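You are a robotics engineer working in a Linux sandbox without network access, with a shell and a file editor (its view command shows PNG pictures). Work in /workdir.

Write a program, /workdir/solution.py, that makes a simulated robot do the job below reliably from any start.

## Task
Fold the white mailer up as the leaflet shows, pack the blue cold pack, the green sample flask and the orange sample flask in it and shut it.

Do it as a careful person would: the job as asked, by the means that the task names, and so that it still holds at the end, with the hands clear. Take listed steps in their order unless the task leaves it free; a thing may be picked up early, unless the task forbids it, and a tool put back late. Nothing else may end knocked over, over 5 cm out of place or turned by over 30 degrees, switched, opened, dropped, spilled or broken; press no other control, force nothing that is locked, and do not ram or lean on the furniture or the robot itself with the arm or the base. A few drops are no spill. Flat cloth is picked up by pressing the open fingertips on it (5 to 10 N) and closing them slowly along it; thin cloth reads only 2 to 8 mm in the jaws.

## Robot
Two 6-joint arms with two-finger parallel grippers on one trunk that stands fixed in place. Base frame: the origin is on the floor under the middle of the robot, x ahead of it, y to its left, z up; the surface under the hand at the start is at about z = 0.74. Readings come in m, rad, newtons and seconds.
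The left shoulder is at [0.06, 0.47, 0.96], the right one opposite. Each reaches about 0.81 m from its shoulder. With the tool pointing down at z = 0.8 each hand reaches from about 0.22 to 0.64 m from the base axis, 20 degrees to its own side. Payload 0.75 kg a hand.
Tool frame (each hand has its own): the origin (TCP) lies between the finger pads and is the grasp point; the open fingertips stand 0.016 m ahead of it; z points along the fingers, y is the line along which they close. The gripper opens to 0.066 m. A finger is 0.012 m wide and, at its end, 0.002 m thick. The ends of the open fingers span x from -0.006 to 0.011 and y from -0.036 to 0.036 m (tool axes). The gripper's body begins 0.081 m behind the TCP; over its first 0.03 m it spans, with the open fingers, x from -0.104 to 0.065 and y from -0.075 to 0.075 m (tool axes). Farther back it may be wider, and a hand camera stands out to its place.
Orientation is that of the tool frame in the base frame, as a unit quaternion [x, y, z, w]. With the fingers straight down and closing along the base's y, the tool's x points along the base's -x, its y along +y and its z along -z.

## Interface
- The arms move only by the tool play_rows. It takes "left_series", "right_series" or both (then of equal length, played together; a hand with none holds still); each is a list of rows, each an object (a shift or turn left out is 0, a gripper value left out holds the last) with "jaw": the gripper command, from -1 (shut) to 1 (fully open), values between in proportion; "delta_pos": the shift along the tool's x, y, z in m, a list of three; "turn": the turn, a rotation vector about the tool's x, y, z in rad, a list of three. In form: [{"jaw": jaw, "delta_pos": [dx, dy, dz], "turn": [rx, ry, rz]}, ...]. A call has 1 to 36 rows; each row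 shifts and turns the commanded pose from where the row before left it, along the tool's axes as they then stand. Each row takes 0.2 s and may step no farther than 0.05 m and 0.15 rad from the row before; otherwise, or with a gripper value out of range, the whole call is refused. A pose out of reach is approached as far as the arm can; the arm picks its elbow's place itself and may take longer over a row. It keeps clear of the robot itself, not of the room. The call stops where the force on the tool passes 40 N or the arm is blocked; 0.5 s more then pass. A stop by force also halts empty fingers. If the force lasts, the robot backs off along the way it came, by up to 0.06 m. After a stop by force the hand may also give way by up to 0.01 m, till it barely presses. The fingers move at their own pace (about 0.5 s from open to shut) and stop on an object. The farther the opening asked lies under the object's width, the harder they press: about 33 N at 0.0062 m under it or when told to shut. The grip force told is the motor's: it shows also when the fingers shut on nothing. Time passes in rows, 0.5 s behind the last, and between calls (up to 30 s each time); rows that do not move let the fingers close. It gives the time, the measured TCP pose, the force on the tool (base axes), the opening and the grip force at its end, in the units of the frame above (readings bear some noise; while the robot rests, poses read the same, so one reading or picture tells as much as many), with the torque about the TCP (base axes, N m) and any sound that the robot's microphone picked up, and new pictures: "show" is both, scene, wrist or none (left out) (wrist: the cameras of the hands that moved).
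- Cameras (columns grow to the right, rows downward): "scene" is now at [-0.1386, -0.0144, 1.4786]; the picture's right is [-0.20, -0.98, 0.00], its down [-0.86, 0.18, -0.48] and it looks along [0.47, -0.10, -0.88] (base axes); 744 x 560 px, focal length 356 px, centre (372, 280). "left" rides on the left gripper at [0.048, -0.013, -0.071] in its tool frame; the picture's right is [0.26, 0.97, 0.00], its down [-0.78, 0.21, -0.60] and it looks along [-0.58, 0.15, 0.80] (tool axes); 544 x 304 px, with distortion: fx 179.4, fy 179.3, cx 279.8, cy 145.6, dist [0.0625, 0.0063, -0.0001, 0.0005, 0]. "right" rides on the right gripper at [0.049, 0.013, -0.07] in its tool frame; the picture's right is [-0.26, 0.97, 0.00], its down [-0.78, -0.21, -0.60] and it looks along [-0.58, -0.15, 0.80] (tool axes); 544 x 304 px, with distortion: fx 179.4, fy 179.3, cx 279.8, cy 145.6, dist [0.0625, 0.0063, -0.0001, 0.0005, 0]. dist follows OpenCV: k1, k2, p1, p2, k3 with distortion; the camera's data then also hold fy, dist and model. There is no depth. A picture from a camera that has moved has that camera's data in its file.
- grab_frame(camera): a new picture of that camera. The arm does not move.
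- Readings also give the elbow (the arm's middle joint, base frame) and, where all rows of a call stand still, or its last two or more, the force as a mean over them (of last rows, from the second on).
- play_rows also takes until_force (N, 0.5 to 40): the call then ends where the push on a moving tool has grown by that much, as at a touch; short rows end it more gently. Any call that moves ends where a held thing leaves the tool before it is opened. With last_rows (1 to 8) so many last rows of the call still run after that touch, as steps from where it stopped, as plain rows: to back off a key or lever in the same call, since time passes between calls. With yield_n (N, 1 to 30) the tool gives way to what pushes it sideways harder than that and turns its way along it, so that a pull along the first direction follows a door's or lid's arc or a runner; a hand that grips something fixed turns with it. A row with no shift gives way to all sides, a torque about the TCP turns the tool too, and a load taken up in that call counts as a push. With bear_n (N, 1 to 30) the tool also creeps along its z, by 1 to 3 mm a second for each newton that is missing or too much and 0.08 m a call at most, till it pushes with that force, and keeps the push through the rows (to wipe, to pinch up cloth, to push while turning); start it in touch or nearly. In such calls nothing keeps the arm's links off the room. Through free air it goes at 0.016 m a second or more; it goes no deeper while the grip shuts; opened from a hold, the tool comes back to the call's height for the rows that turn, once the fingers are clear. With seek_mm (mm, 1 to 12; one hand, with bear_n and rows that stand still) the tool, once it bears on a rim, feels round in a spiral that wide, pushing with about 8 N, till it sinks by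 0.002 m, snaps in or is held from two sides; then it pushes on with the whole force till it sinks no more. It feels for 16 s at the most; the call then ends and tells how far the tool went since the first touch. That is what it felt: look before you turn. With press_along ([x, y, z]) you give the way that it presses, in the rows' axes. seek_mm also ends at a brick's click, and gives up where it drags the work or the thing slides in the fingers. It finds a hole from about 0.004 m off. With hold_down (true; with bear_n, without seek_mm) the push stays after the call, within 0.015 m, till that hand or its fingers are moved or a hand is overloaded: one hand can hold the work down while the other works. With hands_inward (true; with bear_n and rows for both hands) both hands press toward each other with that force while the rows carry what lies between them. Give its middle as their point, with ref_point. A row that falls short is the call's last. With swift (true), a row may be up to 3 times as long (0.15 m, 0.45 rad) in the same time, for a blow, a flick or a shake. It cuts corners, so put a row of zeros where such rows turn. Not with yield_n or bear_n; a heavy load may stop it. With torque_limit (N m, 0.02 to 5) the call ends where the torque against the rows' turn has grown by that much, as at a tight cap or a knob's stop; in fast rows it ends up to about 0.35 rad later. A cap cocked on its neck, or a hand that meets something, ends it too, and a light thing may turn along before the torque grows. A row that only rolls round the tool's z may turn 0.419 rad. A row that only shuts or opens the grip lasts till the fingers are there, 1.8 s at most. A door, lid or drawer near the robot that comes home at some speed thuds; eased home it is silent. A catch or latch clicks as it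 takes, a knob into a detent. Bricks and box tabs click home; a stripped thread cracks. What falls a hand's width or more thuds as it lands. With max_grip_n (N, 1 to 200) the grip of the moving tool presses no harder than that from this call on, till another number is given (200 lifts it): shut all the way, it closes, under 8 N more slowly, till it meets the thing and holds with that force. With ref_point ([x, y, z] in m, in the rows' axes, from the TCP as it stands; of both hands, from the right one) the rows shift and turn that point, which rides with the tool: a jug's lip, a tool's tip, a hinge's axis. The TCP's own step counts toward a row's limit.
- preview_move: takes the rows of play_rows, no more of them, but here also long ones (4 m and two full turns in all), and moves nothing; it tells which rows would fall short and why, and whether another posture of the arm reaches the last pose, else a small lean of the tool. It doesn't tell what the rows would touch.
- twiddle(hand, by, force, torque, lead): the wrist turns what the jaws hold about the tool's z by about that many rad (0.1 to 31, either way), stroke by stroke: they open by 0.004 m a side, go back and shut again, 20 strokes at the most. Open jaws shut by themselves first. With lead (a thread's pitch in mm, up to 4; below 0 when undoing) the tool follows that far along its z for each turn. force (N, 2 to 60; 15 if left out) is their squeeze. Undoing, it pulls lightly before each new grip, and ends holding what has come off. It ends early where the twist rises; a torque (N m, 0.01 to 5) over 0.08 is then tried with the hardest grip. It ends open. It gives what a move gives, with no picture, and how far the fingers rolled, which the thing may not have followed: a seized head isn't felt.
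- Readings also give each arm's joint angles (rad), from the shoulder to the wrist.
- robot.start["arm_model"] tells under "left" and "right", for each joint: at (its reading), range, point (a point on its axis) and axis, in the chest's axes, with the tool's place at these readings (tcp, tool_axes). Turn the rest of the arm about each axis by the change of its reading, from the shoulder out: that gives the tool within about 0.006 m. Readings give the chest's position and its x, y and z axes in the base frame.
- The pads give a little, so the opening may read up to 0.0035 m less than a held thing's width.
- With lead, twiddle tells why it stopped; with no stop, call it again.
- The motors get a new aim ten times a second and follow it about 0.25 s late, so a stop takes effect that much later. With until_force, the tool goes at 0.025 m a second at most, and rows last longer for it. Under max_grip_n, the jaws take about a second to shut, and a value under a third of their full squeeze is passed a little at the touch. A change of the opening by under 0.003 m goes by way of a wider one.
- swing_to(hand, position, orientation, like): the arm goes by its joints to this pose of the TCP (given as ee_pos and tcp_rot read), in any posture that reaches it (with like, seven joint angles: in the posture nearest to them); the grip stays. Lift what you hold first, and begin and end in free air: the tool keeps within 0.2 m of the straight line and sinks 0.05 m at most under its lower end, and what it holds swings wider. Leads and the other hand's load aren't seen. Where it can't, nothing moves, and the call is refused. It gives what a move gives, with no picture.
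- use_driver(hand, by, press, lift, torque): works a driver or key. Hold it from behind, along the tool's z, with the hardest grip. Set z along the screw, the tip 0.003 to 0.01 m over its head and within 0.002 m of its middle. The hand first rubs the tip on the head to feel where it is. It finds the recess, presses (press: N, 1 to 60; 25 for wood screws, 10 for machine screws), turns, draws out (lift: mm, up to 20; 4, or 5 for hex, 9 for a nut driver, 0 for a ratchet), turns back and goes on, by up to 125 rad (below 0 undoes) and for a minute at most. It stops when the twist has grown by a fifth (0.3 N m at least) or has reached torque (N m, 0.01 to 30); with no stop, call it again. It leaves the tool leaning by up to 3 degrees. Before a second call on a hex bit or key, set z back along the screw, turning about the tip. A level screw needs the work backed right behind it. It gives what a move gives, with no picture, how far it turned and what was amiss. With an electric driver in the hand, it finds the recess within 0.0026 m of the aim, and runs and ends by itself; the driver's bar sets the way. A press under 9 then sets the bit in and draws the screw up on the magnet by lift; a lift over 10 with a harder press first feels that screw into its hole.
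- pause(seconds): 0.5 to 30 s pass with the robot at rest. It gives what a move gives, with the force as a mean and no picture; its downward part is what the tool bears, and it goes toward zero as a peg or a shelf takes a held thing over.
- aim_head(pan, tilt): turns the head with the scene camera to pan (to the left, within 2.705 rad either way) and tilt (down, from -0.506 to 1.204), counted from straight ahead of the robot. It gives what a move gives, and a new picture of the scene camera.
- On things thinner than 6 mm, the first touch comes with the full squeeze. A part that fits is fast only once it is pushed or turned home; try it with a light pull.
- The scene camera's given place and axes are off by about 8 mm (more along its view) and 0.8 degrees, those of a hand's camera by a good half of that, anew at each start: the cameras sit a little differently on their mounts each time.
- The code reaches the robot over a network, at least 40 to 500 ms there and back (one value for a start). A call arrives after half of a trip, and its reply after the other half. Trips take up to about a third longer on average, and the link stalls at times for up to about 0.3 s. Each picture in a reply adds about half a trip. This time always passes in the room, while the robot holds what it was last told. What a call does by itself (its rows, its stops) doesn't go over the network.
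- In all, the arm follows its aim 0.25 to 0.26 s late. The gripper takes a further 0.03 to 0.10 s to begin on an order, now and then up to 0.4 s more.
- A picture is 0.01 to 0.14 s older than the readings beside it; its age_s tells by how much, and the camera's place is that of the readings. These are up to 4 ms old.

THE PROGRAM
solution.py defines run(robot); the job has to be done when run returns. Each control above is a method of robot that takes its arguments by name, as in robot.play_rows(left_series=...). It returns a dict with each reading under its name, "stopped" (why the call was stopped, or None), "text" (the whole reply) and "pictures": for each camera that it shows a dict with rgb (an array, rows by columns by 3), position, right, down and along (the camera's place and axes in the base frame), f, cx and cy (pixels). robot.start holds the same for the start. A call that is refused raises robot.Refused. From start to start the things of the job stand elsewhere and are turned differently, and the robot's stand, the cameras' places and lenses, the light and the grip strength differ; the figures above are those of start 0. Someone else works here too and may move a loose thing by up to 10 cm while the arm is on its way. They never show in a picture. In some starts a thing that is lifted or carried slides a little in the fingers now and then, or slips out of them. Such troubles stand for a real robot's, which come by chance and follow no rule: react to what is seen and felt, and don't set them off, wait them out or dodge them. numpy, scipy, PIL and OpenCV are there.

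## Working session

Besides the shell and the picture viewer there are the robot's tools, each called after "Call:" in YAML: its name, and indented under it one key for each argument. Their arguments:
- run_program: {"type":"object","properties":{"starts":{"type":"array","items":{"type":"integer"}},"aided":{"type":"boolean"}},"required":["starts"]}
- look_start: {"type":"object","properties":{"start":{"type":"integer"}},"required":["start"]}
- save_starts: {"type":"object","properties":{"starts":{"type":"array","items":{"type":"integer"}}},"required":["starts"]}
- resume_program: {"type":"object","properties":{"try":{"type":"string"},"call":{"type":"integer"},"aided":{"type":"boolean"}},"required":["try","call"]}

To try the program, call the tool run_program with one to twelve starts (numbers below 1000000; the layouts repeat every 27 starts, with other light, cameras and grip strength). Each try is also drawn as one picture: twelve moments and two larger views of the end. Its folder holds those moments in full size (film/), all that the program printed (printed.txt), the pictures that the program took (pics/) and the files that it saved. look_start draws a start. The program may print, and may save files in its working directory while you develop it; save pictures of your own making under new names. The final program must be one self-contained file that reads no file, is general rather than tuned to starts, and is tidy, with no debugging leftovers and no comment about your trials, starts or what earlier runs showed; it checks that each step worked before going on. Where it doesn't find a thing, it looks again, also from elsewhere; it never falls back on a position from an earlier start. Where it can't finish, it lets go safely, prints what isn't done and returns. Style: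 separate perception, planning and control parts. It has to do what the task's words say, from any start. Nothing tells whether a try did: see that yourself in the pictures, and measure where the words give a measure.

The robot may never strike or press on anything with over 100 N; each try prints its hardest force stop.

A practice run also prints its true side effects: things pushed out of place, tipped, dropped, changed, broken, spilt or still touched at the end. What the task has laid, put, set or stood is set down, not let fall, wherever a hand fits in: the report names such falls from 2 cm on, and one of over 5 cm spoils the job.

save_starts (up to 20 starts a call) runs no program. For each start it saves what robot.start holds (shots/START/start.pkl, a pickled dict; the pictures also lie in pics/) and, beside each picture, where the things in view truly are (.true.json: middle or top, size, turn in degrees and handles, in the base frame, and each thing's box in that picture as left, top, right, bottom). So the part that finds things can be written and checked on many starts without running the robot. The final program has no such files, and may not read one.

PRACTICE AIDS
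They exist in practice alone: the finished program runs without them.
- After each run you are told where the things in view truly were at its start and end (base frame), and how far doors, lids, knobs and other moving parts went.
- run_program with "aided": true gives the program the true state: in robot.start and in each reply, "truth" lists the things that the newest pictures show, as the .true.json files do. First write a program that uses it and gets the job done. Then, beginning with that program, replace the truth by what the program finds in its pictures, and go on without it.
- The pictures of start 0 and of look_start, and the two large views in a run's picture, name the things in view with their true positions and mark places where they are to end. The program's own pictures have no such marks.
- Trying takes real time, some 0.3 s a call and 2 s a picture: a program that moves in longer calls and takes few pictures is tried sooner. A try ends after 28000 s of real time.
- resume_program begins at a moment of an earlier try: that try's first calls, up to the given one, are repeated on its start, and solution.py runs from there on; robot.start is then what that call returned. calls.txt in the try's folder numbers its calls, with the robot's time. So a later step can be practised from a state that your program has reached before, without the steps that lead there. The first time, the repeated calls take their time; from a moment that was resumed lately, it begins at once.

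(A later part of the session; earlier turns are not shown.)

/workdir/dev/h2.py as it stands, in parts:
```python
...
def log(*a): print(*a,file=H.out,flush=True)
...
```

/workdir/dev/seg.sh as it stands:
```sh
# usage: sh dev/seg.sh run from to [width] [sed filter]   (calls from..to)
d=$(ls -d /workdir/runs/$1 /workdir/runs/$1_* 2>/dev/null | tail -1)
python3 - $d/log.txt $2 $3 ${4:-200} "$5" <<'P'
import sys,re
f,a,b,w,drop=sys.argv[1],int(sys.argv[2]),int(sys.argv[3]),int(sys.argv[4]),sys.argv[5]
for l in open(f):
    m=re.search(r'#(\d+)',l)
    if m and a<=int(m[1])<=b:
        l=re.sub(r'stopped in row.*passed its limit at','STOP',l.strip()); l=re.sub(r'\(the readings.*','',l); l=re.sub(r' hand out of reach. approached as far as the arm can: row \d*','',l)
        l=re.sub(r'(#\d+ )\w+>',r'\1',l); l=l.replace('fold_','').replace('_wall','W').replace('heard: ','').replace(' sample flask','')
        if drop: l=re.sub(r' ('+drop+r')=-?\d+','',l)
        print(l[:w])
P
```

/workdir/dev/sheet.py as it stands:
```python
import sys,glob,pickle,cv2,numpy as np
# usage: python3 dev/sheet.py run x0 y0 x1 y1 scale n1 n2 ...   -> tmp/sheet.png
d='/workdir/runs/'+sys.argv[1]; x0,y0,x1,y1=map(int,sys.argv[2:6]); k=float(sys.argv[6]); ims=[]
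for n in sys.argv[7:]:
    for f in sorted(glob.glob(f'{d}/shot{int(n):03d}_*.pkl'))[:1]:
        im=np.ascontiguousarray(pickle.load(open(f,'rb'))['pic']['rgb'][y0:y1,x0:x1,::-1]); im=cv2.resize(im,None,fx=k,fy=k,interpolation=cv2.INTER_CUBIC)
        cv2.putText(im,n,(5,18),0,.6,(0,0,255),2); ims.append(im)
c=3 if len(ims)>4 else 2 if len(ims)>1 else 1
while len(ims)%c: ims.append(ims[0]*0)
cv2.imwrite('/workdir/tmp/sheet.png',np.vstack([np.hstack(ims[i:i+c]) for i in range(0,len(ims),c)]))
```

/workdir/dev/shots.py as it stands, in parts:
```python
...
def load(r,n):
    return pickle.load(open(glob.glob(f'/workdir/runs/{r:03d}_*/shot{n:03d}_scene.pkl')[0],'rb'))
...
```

```bash
cd /workdir; cat dev/lib.py | head -60; cat > tmp/fl.py <<'E'
import pickle,re,glob,sys,os
for d in sorted(glob.glob('/workdir/runs/10[5-7]_start*')):
    L=open(d+'/log.txt').read().split('\n'); out=[]
    for i,l in enumerate(L):
        m=re.match(r'L #(\d+) t\d+ take_handle \(',l)
        if m:
            f=f'{d}/shot{int(m[1]):03d}_scene.pkl'
            T={t['name']:t for t in pickle.load(open(f,'rb'))['truth']}
            a=[T.get('white mailer left '+k,{}).get('now') for k in ('outer wall','wall top','inner wall')]
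            res='ok'
            for k in L[i+1:i+14]:
                if k.startswith('T '): res=k.split(': ')[-1][4:20]; break
                if k.startswith('S '): break
            out.append(f'{a} {res}')
    print(os.path.basename(d),' | '.join(out))
E
python3 tmp/fl.py
```

```text
import sys,os,pickle,glob,json,numpy as np
exec(compile(''.join(open(f).read() for f in sorted(glob.glob('/workdir/src/[0-9]*_*.py'))),'all','exec'),globals())
np.set_printoptions(precision=2,suppress=True,linewidth=200)
def chains(n=13):
    S=pickle.load(open(f'/workdir/shots/{n}/start.pkl','rb')); return {h:Chain(S,h) for h in HANDS}
105_start1 [0.2, 0.9, 1.0] ok
105_start11 [0.0, 1.0, 1.1] ok
105_start14 [0.1, 1.0, 1.1] ok
105_start15 [0.0, 0.3, 0.5] ok
105_start2 [0.6, -0.3, -0.2] ok
105_start5 [0.0, 1.0, 1.1] ok
106_start16 [0.0, -0.0, -0.0] finger did not g | [0.4, 0.9, 1.0] finger did not g | [0.6, -0.6, -0.6] finger did not g
106_start17 [0.0, 1.0, 1.0] ok
106_start18 [0.0, 1.0, 1.1] ok
106_start19 [-0.0, 1.0, 1.1] finger did not g | [0.3, 0.9, 1.0] ok
106_start20 [0.0, -0.1, 0.1] left hand has no | [0.4, -0.3, -0.2] left hand has no | [0.0, 0.9, 1.0] ok
106_start21 [0.3, 0.7, 0.9] ok
106_start22 [0.0, 0.9, 1.0] ok
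106_start23 [0.4, -0.3, -0.1] finger did not g | [0.1, 4.0, 2.5] finger did not g | [0.4, 4.5, 2.9] ok
107_start16 [0.0, 1.1, 1.1] ok
107_start17 [0.0, 0.4, 0.6] ok
107_start18 [0.2, -0.2, -0.1] left hand has no | [0.3, -0.4, -0.2] left hand has no | [0.1, -0.2, 0.0] left hand has no
107_start19 [0.0, 0.9, 1.0] ok
107_start20 [0.0, 0.4, 0.5] ok
107_start23 [0.0, 1.0, 1.0] ok
107_start24 [0.0, 0.9, 1.0] ok
107_start25 
107_start26 [0.6, -0.3, -0.1] finger did not g | [0.4, -0.3, -0.2] left hand has no | [0.5, -0.3, -0.2] finger did not g
107_start3 [0.1, 0.0, 0.2] left hand has no | [0.5, -0.3, -0.3] left hand has no | [0.1, -0.2, -0.0] left hand has no | [0.6, -0.1, -0.0] ok
107_start4 [0.0, 1.1, 1.2] ok
107_start6 [0.1, 0.0, 0.1] left hand has no | [0.6, -0.0, 0.0] ok
```

```bash
cd /workdir; cat src/1_model.py; cat src/3_kin.py
```

```text
# ----------------------------------------------------------------------------------------
# The mailer's model
# ----------------------------------------------------------------------------------------

CARD = 3 * MM

# The left half of the flat blank's outline as (u, v) in mm; None marks a slit between panels.
HALF_OUTLINE = [
    (316.5, 0), (316.5, 58), (314, 68), (308, 74), (299, 76.5), (249, 77.5), (249, 82), (241, 82),
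    (220, 146.5), (185, 146.5), (172, 141), (160, 132), (150, 121), (143, 110), (138, 97), (136, 82), None,
    (131, 90), (131, 121), (117, 144.5), (66, 144.5), None,
    (60, 150), (60, 168), (56.5, 170), (56, 175), (53, 248.5),
    (-53, 248.5), (-56, 175), (-56.5, 170), (-60, 168), (-60, 150), None,
    (-66, 144.5), (-117, 144.5), (-131, 121), (-131, 90), (-134, 90), (-134, 15)]


def flat_polygon():
    half = np.array([corner for corner in HALF_OUTLINE if corner]) * MM
    return np.vstack([half, half[::-1] * [1, -1]])


def flat_edges(spacing=4):
    """Points along the flat blank's upper rim, with the rim's outward normals."""
    points, normals = [], []
    for start, end in zip(HALF_OUTLINE, HALF_OUTLINE[1:]):
        if start is None or end is None or np.hypot(*np.subtract(end, start)) < 6:
            continue
        along = np.subtract(end, start)
        count = int(max(1, np.hypot(*along) // spacing))
        for share in (np.arange(count) + 0.5) / count:
            u, v = start + share * along
            for side in (1, -1):
                points.append([u * MM, side * v * MM, CARD - 0.2 * MM])
                normals.append(unit([along[1], -side * along[0], 0]))
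    return np.array(points), np.array(normals)


def mirrored(corners):
    return corners + [(u, -v) for u, v in corners[::-1]]


def lay_out_panels():
    """Each panel's parent, its outline in the flat blank, and the way it extends from its crease.

    An outline begins and ends on the panel's crease. Parents come before their children.
    """
    panels = {"floor": (None, mirrored([(-59, 93), (59, 93)]), None),
              "front": ("floor", mirrored([(-59, 90), (-134, 90)]), -X),
              "back": ("floor", mirrored([(59, 90), (134, 90)]), X),
              "lid": ("back", mirrored([(134, 82), (249, 82)]), X),
              "flap": ("lid", mirrored([(249, 77.5), (299, 76.5), (308, 74), (314, 68), (316.5, 58)]), X)}
    ear = [(62, 90), (62, 141), (66, 144.5), (117, 144.5), (131, 121), (131, 90)]
    wing = [(136, 82), (138, 97), (143, 110), (150, 121), (160, 132), (172, 141), (185, 146.5), (220, 146.5), (241, 82)]
    for side, sign in SIDES.items():
        for name, parent, outline in (
                ("front ear", "front", [(-u, v) for u, v in ear]), ("back ear", "back", ear), ("wing", "lid", wing),
                ("outer", "floor", [(-60, 93), (-60, 168), (60, 168), (60, 93)]),
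                ("top", side + " outer", [(-56.5, 168), (-56, 175), (56, 175), (56.5, 168)]),
                ("inner", side + " top", [(-56, 175), (-53, 248.5), (53, 248.5), (56, 175)])):
            panels[f"{side} {name}"] = (parent, [(u, sign * v) for u, v in outline], sign * Y)
    return {name: (parent, np.array(outline) * MM, way) for name, (parent, outline, way) in panels.items()}


SIDES = {"left": 1, "right": -1}
PANELS = lay_out_panels()


def outward_normals(outline):
    normals = unit(np.roll(outline, -1, 0) - outline)[:, ::-1] * [1, -1]
    return normals * np.sign(((outline - outline.mean(0)) * normals).sum(1))[:, None]


NORMALS = {panel: outward_normals(outline) for panel, (_, outline, _) in PANELS.items()}


def beyond_outline(panel, points):
    """How far points of the flat blank lie outside a panel's outline."""
    return (points[:, :2] @ NORMALS[panel].T - (PANELS[panel][1] * NORMALS[panel]).sum(1)).max(1)


def rim_points(panel, spacing=6 * MM):
    """Points along a panel's outline in the flat blank, with the outline's outward normals."""
    outline, points, normals = PANELS[panel][1], [], []
    for start, end, normal in zip(outline, np.roll(outline, -1, 0), NORMALS[panel]):
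        count = int(np.linalg.norm(end - start) // spacing)
        points += [[*(start + (i + 0.5) / count * (end - start)), CARD / 2] for i in range(count)]
        normals += [[*normal, 0]] * count
    return np.array(points), np.array(normals)


RIMS = {panel: rim_points(panel) for panel in PANELS}


class Mailer:
    """The mailer's state: its place (x, y, yaw) on the table and how far each crease is folded."""

    def __init__(self, place, folds=()):
        self.place = np.array(place, float)
        self.folds = {**dict.fromkeys(list(PANELS)[1:], 0.0), **dict(folds)}
        self._poses = {"floor": on_table(self.place)}

    def with_folds(self, folds):
        return Mailer(self.place, {**self.folds, **folds})

    def at(self, place):
        return Mailer(place, self.folds)

    def pose(self, panel="floor"):
        """The pose that carries a panel's points from the flat blank to where they are."""
        if panel not in self._poses:
            parent, outline, way = PANELS[panel]
            crease = about(np.r_[outline[0], CARD / 2], np.array([way[1], -way[0], 0]), self.folds[panel])
            self._poses[panel] = self.pose(parent) @ crease
        return self._poses[panel]

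    def corners(self, panel):
        outline = PANELS[panel][1]
        return carry(self.pose(panel), np.c_[outline, np.full(len(outline), CARD / 2)])

    def point(self, u, v, w=0, panel="floor"):
        """Where a point of a panel is, given in mm in the flat blank."""
        return carry(self.pose(panel), np.array([u, v, w]) * MM)

    def distance(self, panel, points):
        """About how far points are from a panel; negative inside it."""
        local = carry(inverse(self.pose(panel)), points)
        beside, above = beyond_outline(panel, local), abs(local[:, 2] - CARD / 2) - CARD / 2
        return np.hypot(np.maximum(beside, 0), np.maximum(above, 0)) + np.minimum(np.maximum(beside, above), 0)

    def first_hits(self, eye, points):
        """Per point, how far along the ray from the eye to it a panel is first met: 1 is at the point."""
        nearest = np.full(len(points), np.inf)
        for panel in PANELS:
            to_panel = inverse(self.pose(panel))
            start = carry(to_panel, eye)
            rays = carry(to_panel, points) - start
            share = (CARD / 2 - start[2]) / (rays[:, 2] + 1e-12)
            hit = (share > 0) & (beyond_outline(panel, start + share[:, None] * rays) < 0)
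            nearest = np.where(hit, np.minimum(nearest, share), nearest)
        return nearest


class Item:
    """A flat thing to pack: its sizes in mm, its hue and the least share of it that shows that hue.

    A place (x, y, yaw) of it gives its middle and the way of its length, toward the cap.
    """

    def __init__(self, name, length, width, height, cap, hue, least_colour):
        self.name, self.hue, self.least_colour = name, hue, least_colour
        self.length, self.width, self.height, self.cap = length * MM, width * MM, height * MM, cap * MM

    def __str__(self):
        return self.name

    def bodies(self, place, base=0.0):
        end = self.length / 2
        blocks = [(-end, end - self.cap, self.width / 2), (end - self.cap, end, self.cap / 2)]
        return [carry(on_table(place), [[x, y, base + z] for x in (start, stop) for y in (-side, side)
                                        for z in (2 * MM, self.height - MM)]) for start, stop, side in blocks if side]


COLD_PACK = Item("the blue cold pack", 90, 55, 17, 0, (-0.86, 0.50), 0.6)
GREEN_FLASK = Item("the green sample flask", 82, 45, 18, 16, (-0.74, -0.67), 0.1)
ORANGE_FLASK = Item("the orange sample flask", 82, 45, 18, 16, (0.68, -0.73), 0.1)
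ITEMS = (COLD_PACK, GREEN_FLASK, ORANGE_FLASK)


# ----------------------------------------------------------------------------------------
# Kinematics
# ----------------------------------------------------------------------------------------

def block(xs, ys, depths):
    """The corners of a block in the tool's frame, given in mm and by depth behind the fingertips."""
    return np.array([[x, y, 17 - depth] for x in xs for y in ys for depth in depths]) * MM


FINGER = np.vstack([block((-1, 9), (0, 2.4), [0]), block((-27, 27), (0, 28), [64, 89])])
HAND_PARTS = [block((-23, 23), (-75, 75), (89, 117)), block((40, 63), (-25, 25), (87, 107)),
              block((-120, -23), (-25, 25), (107, 152)), block((-32, 32), (-32, 32), (117, 240))]


def hand_parts(pose, width):
    """The corners of the convex parts of a hand whose jaws are so many mm apart."""
    finger = FINGER + max(width, 0) * MM / 2 * Y
    return [carry(pose, part) for part in (finger, finger * [1, -1, 1], *HAND_PARTS)]


class Chain:
    """One arm's joints, and how far its hand truly lies from where the motors read it."""

    JOINTS = [0, 1, 3, 4, 5, 6]
    # Spread of the errors: joint zeros, shoulder shift, tool shift and tool turn.
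    ERROR_SPREAD = np.r_[0.03, 0.01, 0.01, 0.05, 0.035, 0.04, [0.003] * 3, [0.0012] * 3, 0.004, 0.004, 0.01]

    def __init__(self, start, hand):
        model, chest = start["arm_model"][hand], np.array(start["chest position"])
        self.zero = np.array(model["at"])[self.JOINTS]
        self.limits = np.array(model["range"])[self.JOINTS]
        self.points = np.array(model["point"])[self.JOINTS] + chest
        self.axes = unit(np.array(model["axis"])[self.JOINTS])
        axes = Rotation.from_matrix(np.array(model["tool_axes"]).T).as_matrix()
        self.tool = frame(model["tcp"] + chest, axes)
        self.shoulder = self.points[1]
        self.error = np.zeros(len(self.ERROR_SPREAD))

    def links(self, q):
        """The read pose of the tool at joint angles q, its Jacobian and the joints' places."""
        rotation, shift = np.eye(3), np.zeros(3)
        axes, points = np.empty((6, 3)), np.empty((6, 3))
        for i in range(6):
            axes[i], points[i] = rotation @ self.axes[i], rotation @ self.points[i] + shift
            rotation = rotation @ from_rotvec(self.axes[i] * (q[i] - self.zero[i]))
            shift = points[i] - rotation @ self.points[i]
        pose = frame(shift, rotation) @ self.tool
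        return pose, np.vstack([np.cross(axes, pose[:3, 3] - points).T, axes.T]), points

    def read_pose(self, q):
        return self.links(q)[0]

    def true_pose(self, q, error=None):
        error = self.error if error is None else error
        return shifted(self.read_pose(q + error[:6]), error[6:9]) @ frame(error[9:12], from_rotvec(error[12:]))

    def parts(self, q, width):
        """The corners of convex bodies that cover the arm and its hand."""
        pose, points = self.true_pose(q), self.links(q + self.error[:6])[2]
        bones = [points[1], points[2], points[4], carry(pose, [0, 0, -0.16])]
        girth = 0.05 * np.vstack([np.eye(3), -np.eye(3), unit(block((-1, 1), (-1, 1), (16, 18)))])
        return hand_parts(pose, width) + [np.vstack([a + girth, b + girth]) for a, b in zip(bones, bones[1:])]

    def _solve(self, pose, q, offset):
        weights = np.array([1, 1, 1, 0.2, 0.2, 0.2])
        for _ in range(40):
            now, jacobian, _ = self.links(q + offset)
            miss = gap(now, pose) * weights
            if np.linalg.norm(miss) < 5e-5:
                break
            jacobian = jacobian * weights[:, None]
            step = jacobian.T @ np.linalg.solve(jacobian @ jacobian.T + 2e-5 * np.eye(6), miss)
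            q = np.clip(q + step * min(1, 0.4 / abs(step).max()), self.limits[:, 0], self.limits[:, 1])
        return q, np.linalg.norm(miss)

    def read_joints(self, pose, near):
        """The joint angles at which the motors read this pose."""
        return self._solve(pose, near, 0)[0]

    def joints(self, pose, near):
        """The joint angles that truly put the tool at this pose, and by how much they miss it."""
        error = self.error
        flange = shifted(pose @ inverse(frame(error[9:12], from_rotvec(error[12:]))), -error[6:9])
        return self._solve(flange, near, error[:6])

    def posture(self, pose):
        """The joint angles for a pose with the elbow up and the wrist bent down, or None."""
        reach = pose[:3, 3] - 0.2 * pose[:3, 2] - self.shoulder
        heading = np.arctan2(reach[1], reach[0])
        guess = np.array([heading * self.axes[0][2], 0.4, 1.3, 0, 1.4, 0])
        rest = self.read_pose(guess)[:3, :3]
        roll = rest.T @ pose[:3, :3]
        sense = self.axes[5] @ self.tool[:3, 2]
        guess[5] = np.clip(sense * np.arctan2(roll[1, 0] - roll[0, 1], roll[0, 0] + roll[1, 1]), -2.9, 2.9)
        q, miss = self.joints(pose, guess)
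        roomy = min((q - self.limits[:, 0]).min(), (self.limits[:, 1] - q).min()) > 0.08
        return q if miss < 0.001 and roomy and q[2] > 0.25 and q[4] > 0.15 else None
```

```bash
cd /workdir; ls runs/107_start18 | grep -v shot | head; sed -n 64,70p runs/107_start18/calls.txt | cut -c1-400; grep -E "#(66) " runs/107_start18/log.txt | cut -c1-300; sh dev/seg.sh 107_start26 128 138 220;  grep -E "#(137) " runs/107_start26/log.txt | cut -c1-300
```

```text
calls.txt
ck028.pkl
ck046.pkl
film
film.png
key028.pkl
key046.pkl
log.txt
pics
printed.txt
64 124.9 s play_rows
65 125.7 s play_rows
66 126.8 s play_rows
67 128.5 s play_rows
68 130.0 s play_rows
69 132.2 s play_rows
70 135.3 s play_rows
 #66 take_handle>flick_left_end L1 [-2 212 6] e[-2 -4 1] F[5 -9 0] w66.1  !! stopped in row 1 (right hand): the force on the tool passed its limit at 40 N (the readings are from after the
T #66 TROUBLE take_handle>flick_left_end: a move was stopped in row 1 (right hand): the force on the tool passed its limit at 40 N (the readings are from after the stop); the commanded pose is now the measured one
#128 draw_along L6 [28 205 3] e[-2 0 0] F[-4 5 17] w0.0
#129 draw_along L1 [29 205 3] e[-1 0 0] F[-3 4 7] w0.0
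#130 draw_along L1 [29 205 3] e[-1 0 0] F[1 -3 12] w0.0
#131 bring_blank R1 [16 -23 2] e[1 -3 -1] F[1 -1 15] w65.6
#132 bring_blank L3 [27 204 37] e[-3 -1 -6] F[0 0 -5] w0.0
L #133 t222 take_handle>bring_blank (306 -221 -1.3) err (-1 -1 0.2) mis 0.0 |
#134 travel L3 [-2 220 43] e[-2 -3 -3] F[7 -12 -4] w66.1
#135 feel_table L2 [1 222 14] e[1 -1 2] F[-1 -1 4] w66.1
#136 feel_table L2 [1 224 5] e[1 1 -1] F[-4 5 7] w65.7
#137 flick_left_end L1 [-2 213 6] e[-2 -3 1] F[4 -5 1] w66.1  !! STOP 40 N 
T #137 TROUBLE take_handle>flick_left_end: a move was STOP 40 N 
#138 let_go L5 [-2 225 61] e[-1 1 -4] F[6 -11 -3] w66.1
 #137 take_handle>flick_left_end L1 [-2 213 6] e[-2 -3 1] F[4 -5 1] w66.1  !! stopped in row 1 (right hand): the force on the tool passed its limit at 40 N (the readings are from after the
T #137 TROUBLE take_handle>flick_left_end: a move was stopped in row 1 (right hand): the force on the tool passed its limit at 40 N (the readings are from after the stop); the commanded pose is now the measured one
```

```bash
cd /workdir; sh dev/seg.sh 107_start6 395 500 230 | tail -32; echo; sh dev/seg.sh 107_start20 296 312 200;  sh dev/seg.sh 107_start20 385 402 200
```

```text
#408 travel L25 [-6 90 112] e[-1 1 0] F[-6 7 1] w65.8 (359 -86 0.7) F=85 B=87 LFe=90 LBe=90 Lo=90 Lt=92 Li=87 Rt=91 lid=-4 Lw=104 Rw=95
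L #409 t788 shut (360 -86 0.9) err (1 0 0.2) lid=-1/-4 flap=-1/nan mis 0.005 | Rw=95
#410 shut L3 [-4 87 89] e[0 0 1] F[1 -1 4] w65.8 (359 -86 0.7) F=85 B=87 LFe=90 LBe=90 Lo=90 Lt=92 Li=87 Rt=91 lid=-4 Lw=104 Rw=95
#411 shut L3 [-4 89 79] e[0 2 0] F[-2 1 13] w65.7 (359 -86 0.7) F=85 B=87 LFe=90 LBe=90 Lo=90 Lt=92 Li=87 Rt=91 lid=-4 Lw=104 Rw=95
#412 shut L1 [-5 90 79] e[-1 3 0] F[-1 2 18] w65.7 (359 -86 0.7) F=85 B=87 LFe=90 LBe=90 Lo=90 Lt=92 Li=87 Rt=91 lid=-4 Lw=104 Rw=95
#413 travel R8 [76 -154 221] e[-2 1 -3] F[-1 -1 -5] w50.3 (359 -86 0.7) F=85 B=87 LFe=90 LBe=90 Lo=90 Lt=92 Li=87 lid=-4 Lw=104 Rw=95
#414 crease_flap R5 [76 -26 222] e[-2 -1 -2] F[-13 -11 -4] w50.3 (359 -86 0.7) F=85 B=87 LFe=90 LBe=90 Lo=90 Lt=92 Li=87 lid=-4 Lw=104 Rw=95
#415 pinch R2 [77 -25 222] e[-1 0 -2] F[-13 -12 0] w1.8 (359 -86 0.7) F=85 B=87 LFe=90 LBe=90 Lo=90 Lt=92 Li=87 lid=-2 Lw=104 Rw=95
#416 crease_flap R8 [60 -26 219] e[3 -1 0] F[7 9 1] w2.5 (359 -86 0.7) F=85 B=87 LFe=90 LBe=90 Lo=90 Lt=92 Li=87 lid=-2 Lw=104 Rw=95 flap=34
#417 crease_flap R8 [46 -26 203] e[2 -1 1] F[0 3 2] w2.4 (359 -86 0.7) F=85 B=87 LFe=90 LBe=90 Lo=90 Lt=92 Li=87 Rt=91 lid=-3 Lw=104 flap=73
#418 crease_flap R8 [46 -26 182] e[4 0 1] F[-5 -2 5] w1.8 (360 -86 1.2) F=85 LFe=90 LBe=90 Lo=90 Lt=92 Li=87 Rt=91 lid=-4 Lw=104 Rw=95 flap=113
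#419 crease_flap R8 [48 -26 210] e[0 -1 -1] F[0 -1 -1] w2.1 (359 -86 0.7) F=85 B=87 LFe=90 LBe=90 Lo=90 Lt=92 Li=87 Rt=91 lid=-2 Lw=103 flap=59
#420 crease_flap R3 [6 -24 242] e[-1 1 0] F[4 8 -2] w30.1 (359 -86 0.7) F=85 B=87 LFe=90 LBe=90 Lo=90 Lt=92 Li=87 Rt=91 lid=-3 Lw=103 flap=58
L #421 t812 shut>crease_flap (360 -86 0.1) err (1 -0 -0.6) lid=-1/-3 flap=58/58 mis 0.009 0.035 |
#422 travel R12 [67 -32 251] e[0 -1 -2] F[-13 -11 -6] w65.7 (359 -86 1.0) F=85 B=87 LFe=90 LBe=90 Lo=90 Lt=92 Li=87 lid=-3 Lw=103 Rw=95 flap=58
#423 shut R3 [69 -31 223] e[2 0 0] F[11 11 4] w65.7 (359 -86 1.0) F=85 B=87 LFe=90 LBe=90 Lo=90 Lt=92 Li=87 lid=-3 Lw=103 Rw=95 flap=60
#424 shut R5 [27 -31 196] e[4 0 -1] F[13 11 2] w65.7 (359 -86 1.0) F=85 B=87 LFe=90 LBe=90 Lo=90 Lt=92 Li=87 lid=11 Lw=103 Rw=95 flap=73
#425 shut R4 [-2 -31 166] e[5 -1 5] F[10 8 4] w65.8 (359 -86 1.2) F=85 LFe=90 LBe=90 Lo=90 Lt=92 Li=87 Rt=90 lid=20 Lw=103 Rw=95 flap=86
#426 shut R3 [-16 -29 142] e[3 1 4] F[7 8 3] w60.3 (359 -86 1.0) F=85 B=90 LFe=90 LBe=90 Lo=90 Lt=92 Li=87 Rt=90 lid=33 Lw=103 flap=96
#427 shut R3 [-18 -28 127] e[1 2 3] F[5 9 1] w51.3 (359 -86 1.1) F=85 LFe=90 LBe=90 Lo=90 Lt=92 Li=87 Rt=90 lid=40 Lw=103 Rw=95 flap=112
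#428 shut R2 [-25 -28 112] e[1 2 3] F[0 2 6] w50.5 (359 -86 1.2) F=85 LFe=90 RFe=90 LBe=90 Lo=90 Lt=92 Li=87 Rt=90 lid=51 Lw=103 flap=114
#429 shut R2 [-31 -27 93] e[1 3 3] F[-1 -2 0] w51.4 (360 -86 1.2) F=85 LFe=90 RFe=90 LBe=90 Lo=90 Lt=92 Li=87 Rt=90 lid=64 Lw=103 flap=114 !! stopped in row 2 (right hand): the held thing left the tool; the commanded pose is now t
#430 shut L2 [-4 90 78] e[0 3 -1] F[0 0 18] w65.9 (360 -86 1.2) F=85 LFe=90 RFe=90 LBe=90 Lo=90 Lt=92 Li=87 Rt=90 lid=64 Lw=103 flap=113
#431 shut R2 [-33 -28 91] e[-1 2 1] F[-1 0 4] w51.7 (360 -86 1.2) F=85 LFe=90 RFe=90 LBe=90 Lo=90 Lt=92 Li=87 Rt=90 lid=65 Lw=103 flap=111
#432 shut R3 [-40 -32 94] e[4 -3 1] F[1 -1 -3] w66.2 (358 -87 0.0) F=84 LFe=90 RFe=90 LBe=90 Lo=90 Lt=92 Li=87 Rt=90 lid=65 Lw=103 flap=102
#433 shut L5 [-4 128 128] e[-1 0 -1] F[6 -8 -4] w65.8 R5 [-52 -30 99] e[4 -1 0] F[-6 -7 2] w66.2 (356 -87 -0.4) F=84 RFe=90 Lo=90 Lt=92 Li=88 Ro=90 Rt=90 Ri=89 lid=76 Lw=103 flap=99
#434 shut R2 [-53 -30 88] e[4 -1 5] F[1 -1 12] w65.4 (355 -88 -0.7) F=84 RFe=90 Lo=90 Lt=92 Li=88 Ro=90 Rt=90 Ri=89 lid=84 Lw=102 flap=94
#435 shut R12 [-57 -32 138] e[0 -2 -5] F[0 0 -6] w66.1 (355 -88 -0.5) F=84 LFe=90 RFe=90 LBe=90 Lo=90 Lt=92 Li=88 Rt=90 lid=84 Lw=103 flap=94
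#436 travel L18 [-39 288 221] e[-1 1 1] F[1 -3 -4] w65.8 (355 -88 -0.7) F=84 B=91 LFe=90 RFe=90 Lt=92 Ro=90 Rt=90 Ri=89 lid=84 Lw=103 flap=94
#437 travel R12 [13 -361 209] e[1 1 -1] F[10 1 2] w66.1 (355 -87 -1.1) LFe=90 LBe=90 Lo=90 Lt=92 Li=88 Rt=90 Lw=103
L #438 t850 shut (355 -88 -0.4) err (1 -0 0.7) lid=105/nan flap=88/nan mis 0.0 | Lw=103
S END ck#438 t850 real 1236 (355 -87 -1.1) LFe=90 LBe=90 Lo=90 Lt=92 Li=88 Rt=90 Lw=103

#296 travel L8 [-31 475 223] e[3 0 3] F[6 -8 1] w65.9
I #297 blue ['scene'] (382 -21 5.7) true (382 -19 5.5) 0
#298 travel R32 [66 255 74] e[4 -4 -4] F[-13 -15 1] w65.6
I #299 blue ['right'] (383 -19 5.6) true (382 -19 5.5) 0
#300 pick_up R2 [34 257 22] e[1 0 -6] F[11 15 -5] w65.6
#301 pick_up R1 [33 257 28] e[0 0 0] F[10 14 -4] w65.6
#302 pick_up R2 [34 258 10] e[1 1 5] F[2 2 4] w65.6
#303 pinch R2 [32 256 7] e[-1 -1 2] F[-2 -3 4] w54.6
L #304 t553 pack>set_in (344 -275 -0.6) err (0 0 -0.3) mis 0.004 |
#305 travel R13 [-11 238 68] e[1 73 26] F[-6 -10 1] w25.1  !! stopped in row 10 (right hand): the held thing left the tool; the commanded pose is now the measured one
T #305 TROUBLE pack>set_in>travel: a move was stopped in row 10 (right hand): the held thing left the tool; the commanded pose is now the measured one
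#306 let_go L5 [-27 479 280] e[0 2 -3] F[0 -1 -5] w65.9
#307 let_go R5 [-12 238 121] e[0 0 -7] F[-1 -1 -5] w25.1
#308 travel L3 [-32 475 219] e[-3 0 -1] F[2 -1 4] w65.9
#309 travel R32 [19 -170 206] e[1 5 -4] F[2 0 4] w65.8
L #310 t571  (345 -276 -0.7) err (1 -0 -0.3) lid=-4/-5 mis 0.002 |
L #311 t571 pack>bring_box (345 -276 -0.7) err (1 -0 -0.3) mis 0.002 |
#312 travel R27 [-5 22 120] e[0 2 -5] F[2 1 4] w65.8
S ck#386 t729 real 1045 step 10: fold the lid's wings
L #387 t729 wings>bring_box (360 -86 -0.2) err (1 -1 -0.2) mis 0.011 0.011 |
#388 travel R23 [80 -132 195] e[3 -2 -1] F[-2 0 3] w50.1
L #389 t737 wings (361 -85 -0.4) err (1 -0 -0.0) lid=-4/-5 mis 0.008 0.008 |
#390 wings R5 [68 -71 138] e[-2 -1 2] F[-9 -4 2] w50.1
#391 pinch R2 [69 -70 138] e[-1 0 2] F[-2 -2 2] w2.1
#392 travel L13 [101 185 135] e[1 0 -7] F[-8 3 3] w0.2
L #393 t746 wings (360 -85 -0.0) err (1 -0 0.1) lid=-4/-4 mis 0.009 0.009 |
#394 wings L6 [96 128 120] e[-4 -2 -2] F[-10 6 2] w0.2
#395 wings L4 [56 126 124] e[4 5 -4] F[11 -4 -5] w10.0
#396 wings L3 [70 99 123] e[12 11 -5] F[-6 11 2] w65.2
#397 wings L4 [93 71 123] e[25 23 -3] F[-10 20 5] w65.7
#398 wings L3 [83 55 123] e[14 11 -3] F[-3 9 1] w0.0
#399 wings L3 [83 55 123] e[14 11 -3] F[-3 8 1] w0.0
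T #399 TROUBLE wings>check_grip: the left hand has no proper hold of the left wing
#400 let_go L5 [89 107 154] e[2 2 -2] F[11 -7 -3] w25.1
#401 let_go R4 [80 -121 183] e[1 0 3] F[6 1 -4] w27.0
#402 travel L12 [-39 286 219] e[1 1 -1] F[7 -7 1] w65.5
```

```bash
cd /workdir; ls runs/107_start6/film; python3 -c "
import pickle
for n in (429,432,433,434,435):
    s=pickle.load(open(f'runs/107_start6/shot{n}_scene.pkl','rb'))
    print(n,[(t['name'][:6],[round(c*1e3) for c in t['centre']],t['yaw'],t['tilt']) for t in s['truth'] if 'flask' in t['name'] or 'cold' in t['name']])
"; python3 dev/sheet.py 107_start6 180 150 480 400 2 429 432 433 434 435 437
```

```text
00_0s.png
01_500s.png
02_521s.png
03_614s.png
04_746s.png
05_799s.png
06_808s.png
07_822s.png
08_833s.png
09_842s.png
10_850s.png
11_852s.png
429 [('blue c', [359, -45, 751], 0.0, 0), ('green ', [361, -114, 752], 0.0, 0), ('orange', [359, -62, 769], 1.0, 0)]
432 [('blue c', [358, -46, 751], -1.0, 0), ('green ', [359, -115, 752], -1.0, 0), ('orange', [358, -63, 769], 1.0, 0)]
433 [('blue c', [356, -47, 751], -2.0, 0), ('green ', [356, -116, 752], -2.0, 0), ('orange', [356, -63, 769], 0.0, 0)]
434 [('blue c', [356, -47, 751], -2.0, 0), ('green ', [356, -116, 752], -2.0, 0), ('orange', [356, -64, 769], 0.0, 0)]
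435 [('blue c', [356, -48, 751], -2.0, 0), ('green ', [355, -116, 752], -2.0, 0), ('orange', [356, -64, 769], 0.0, 0)]
```

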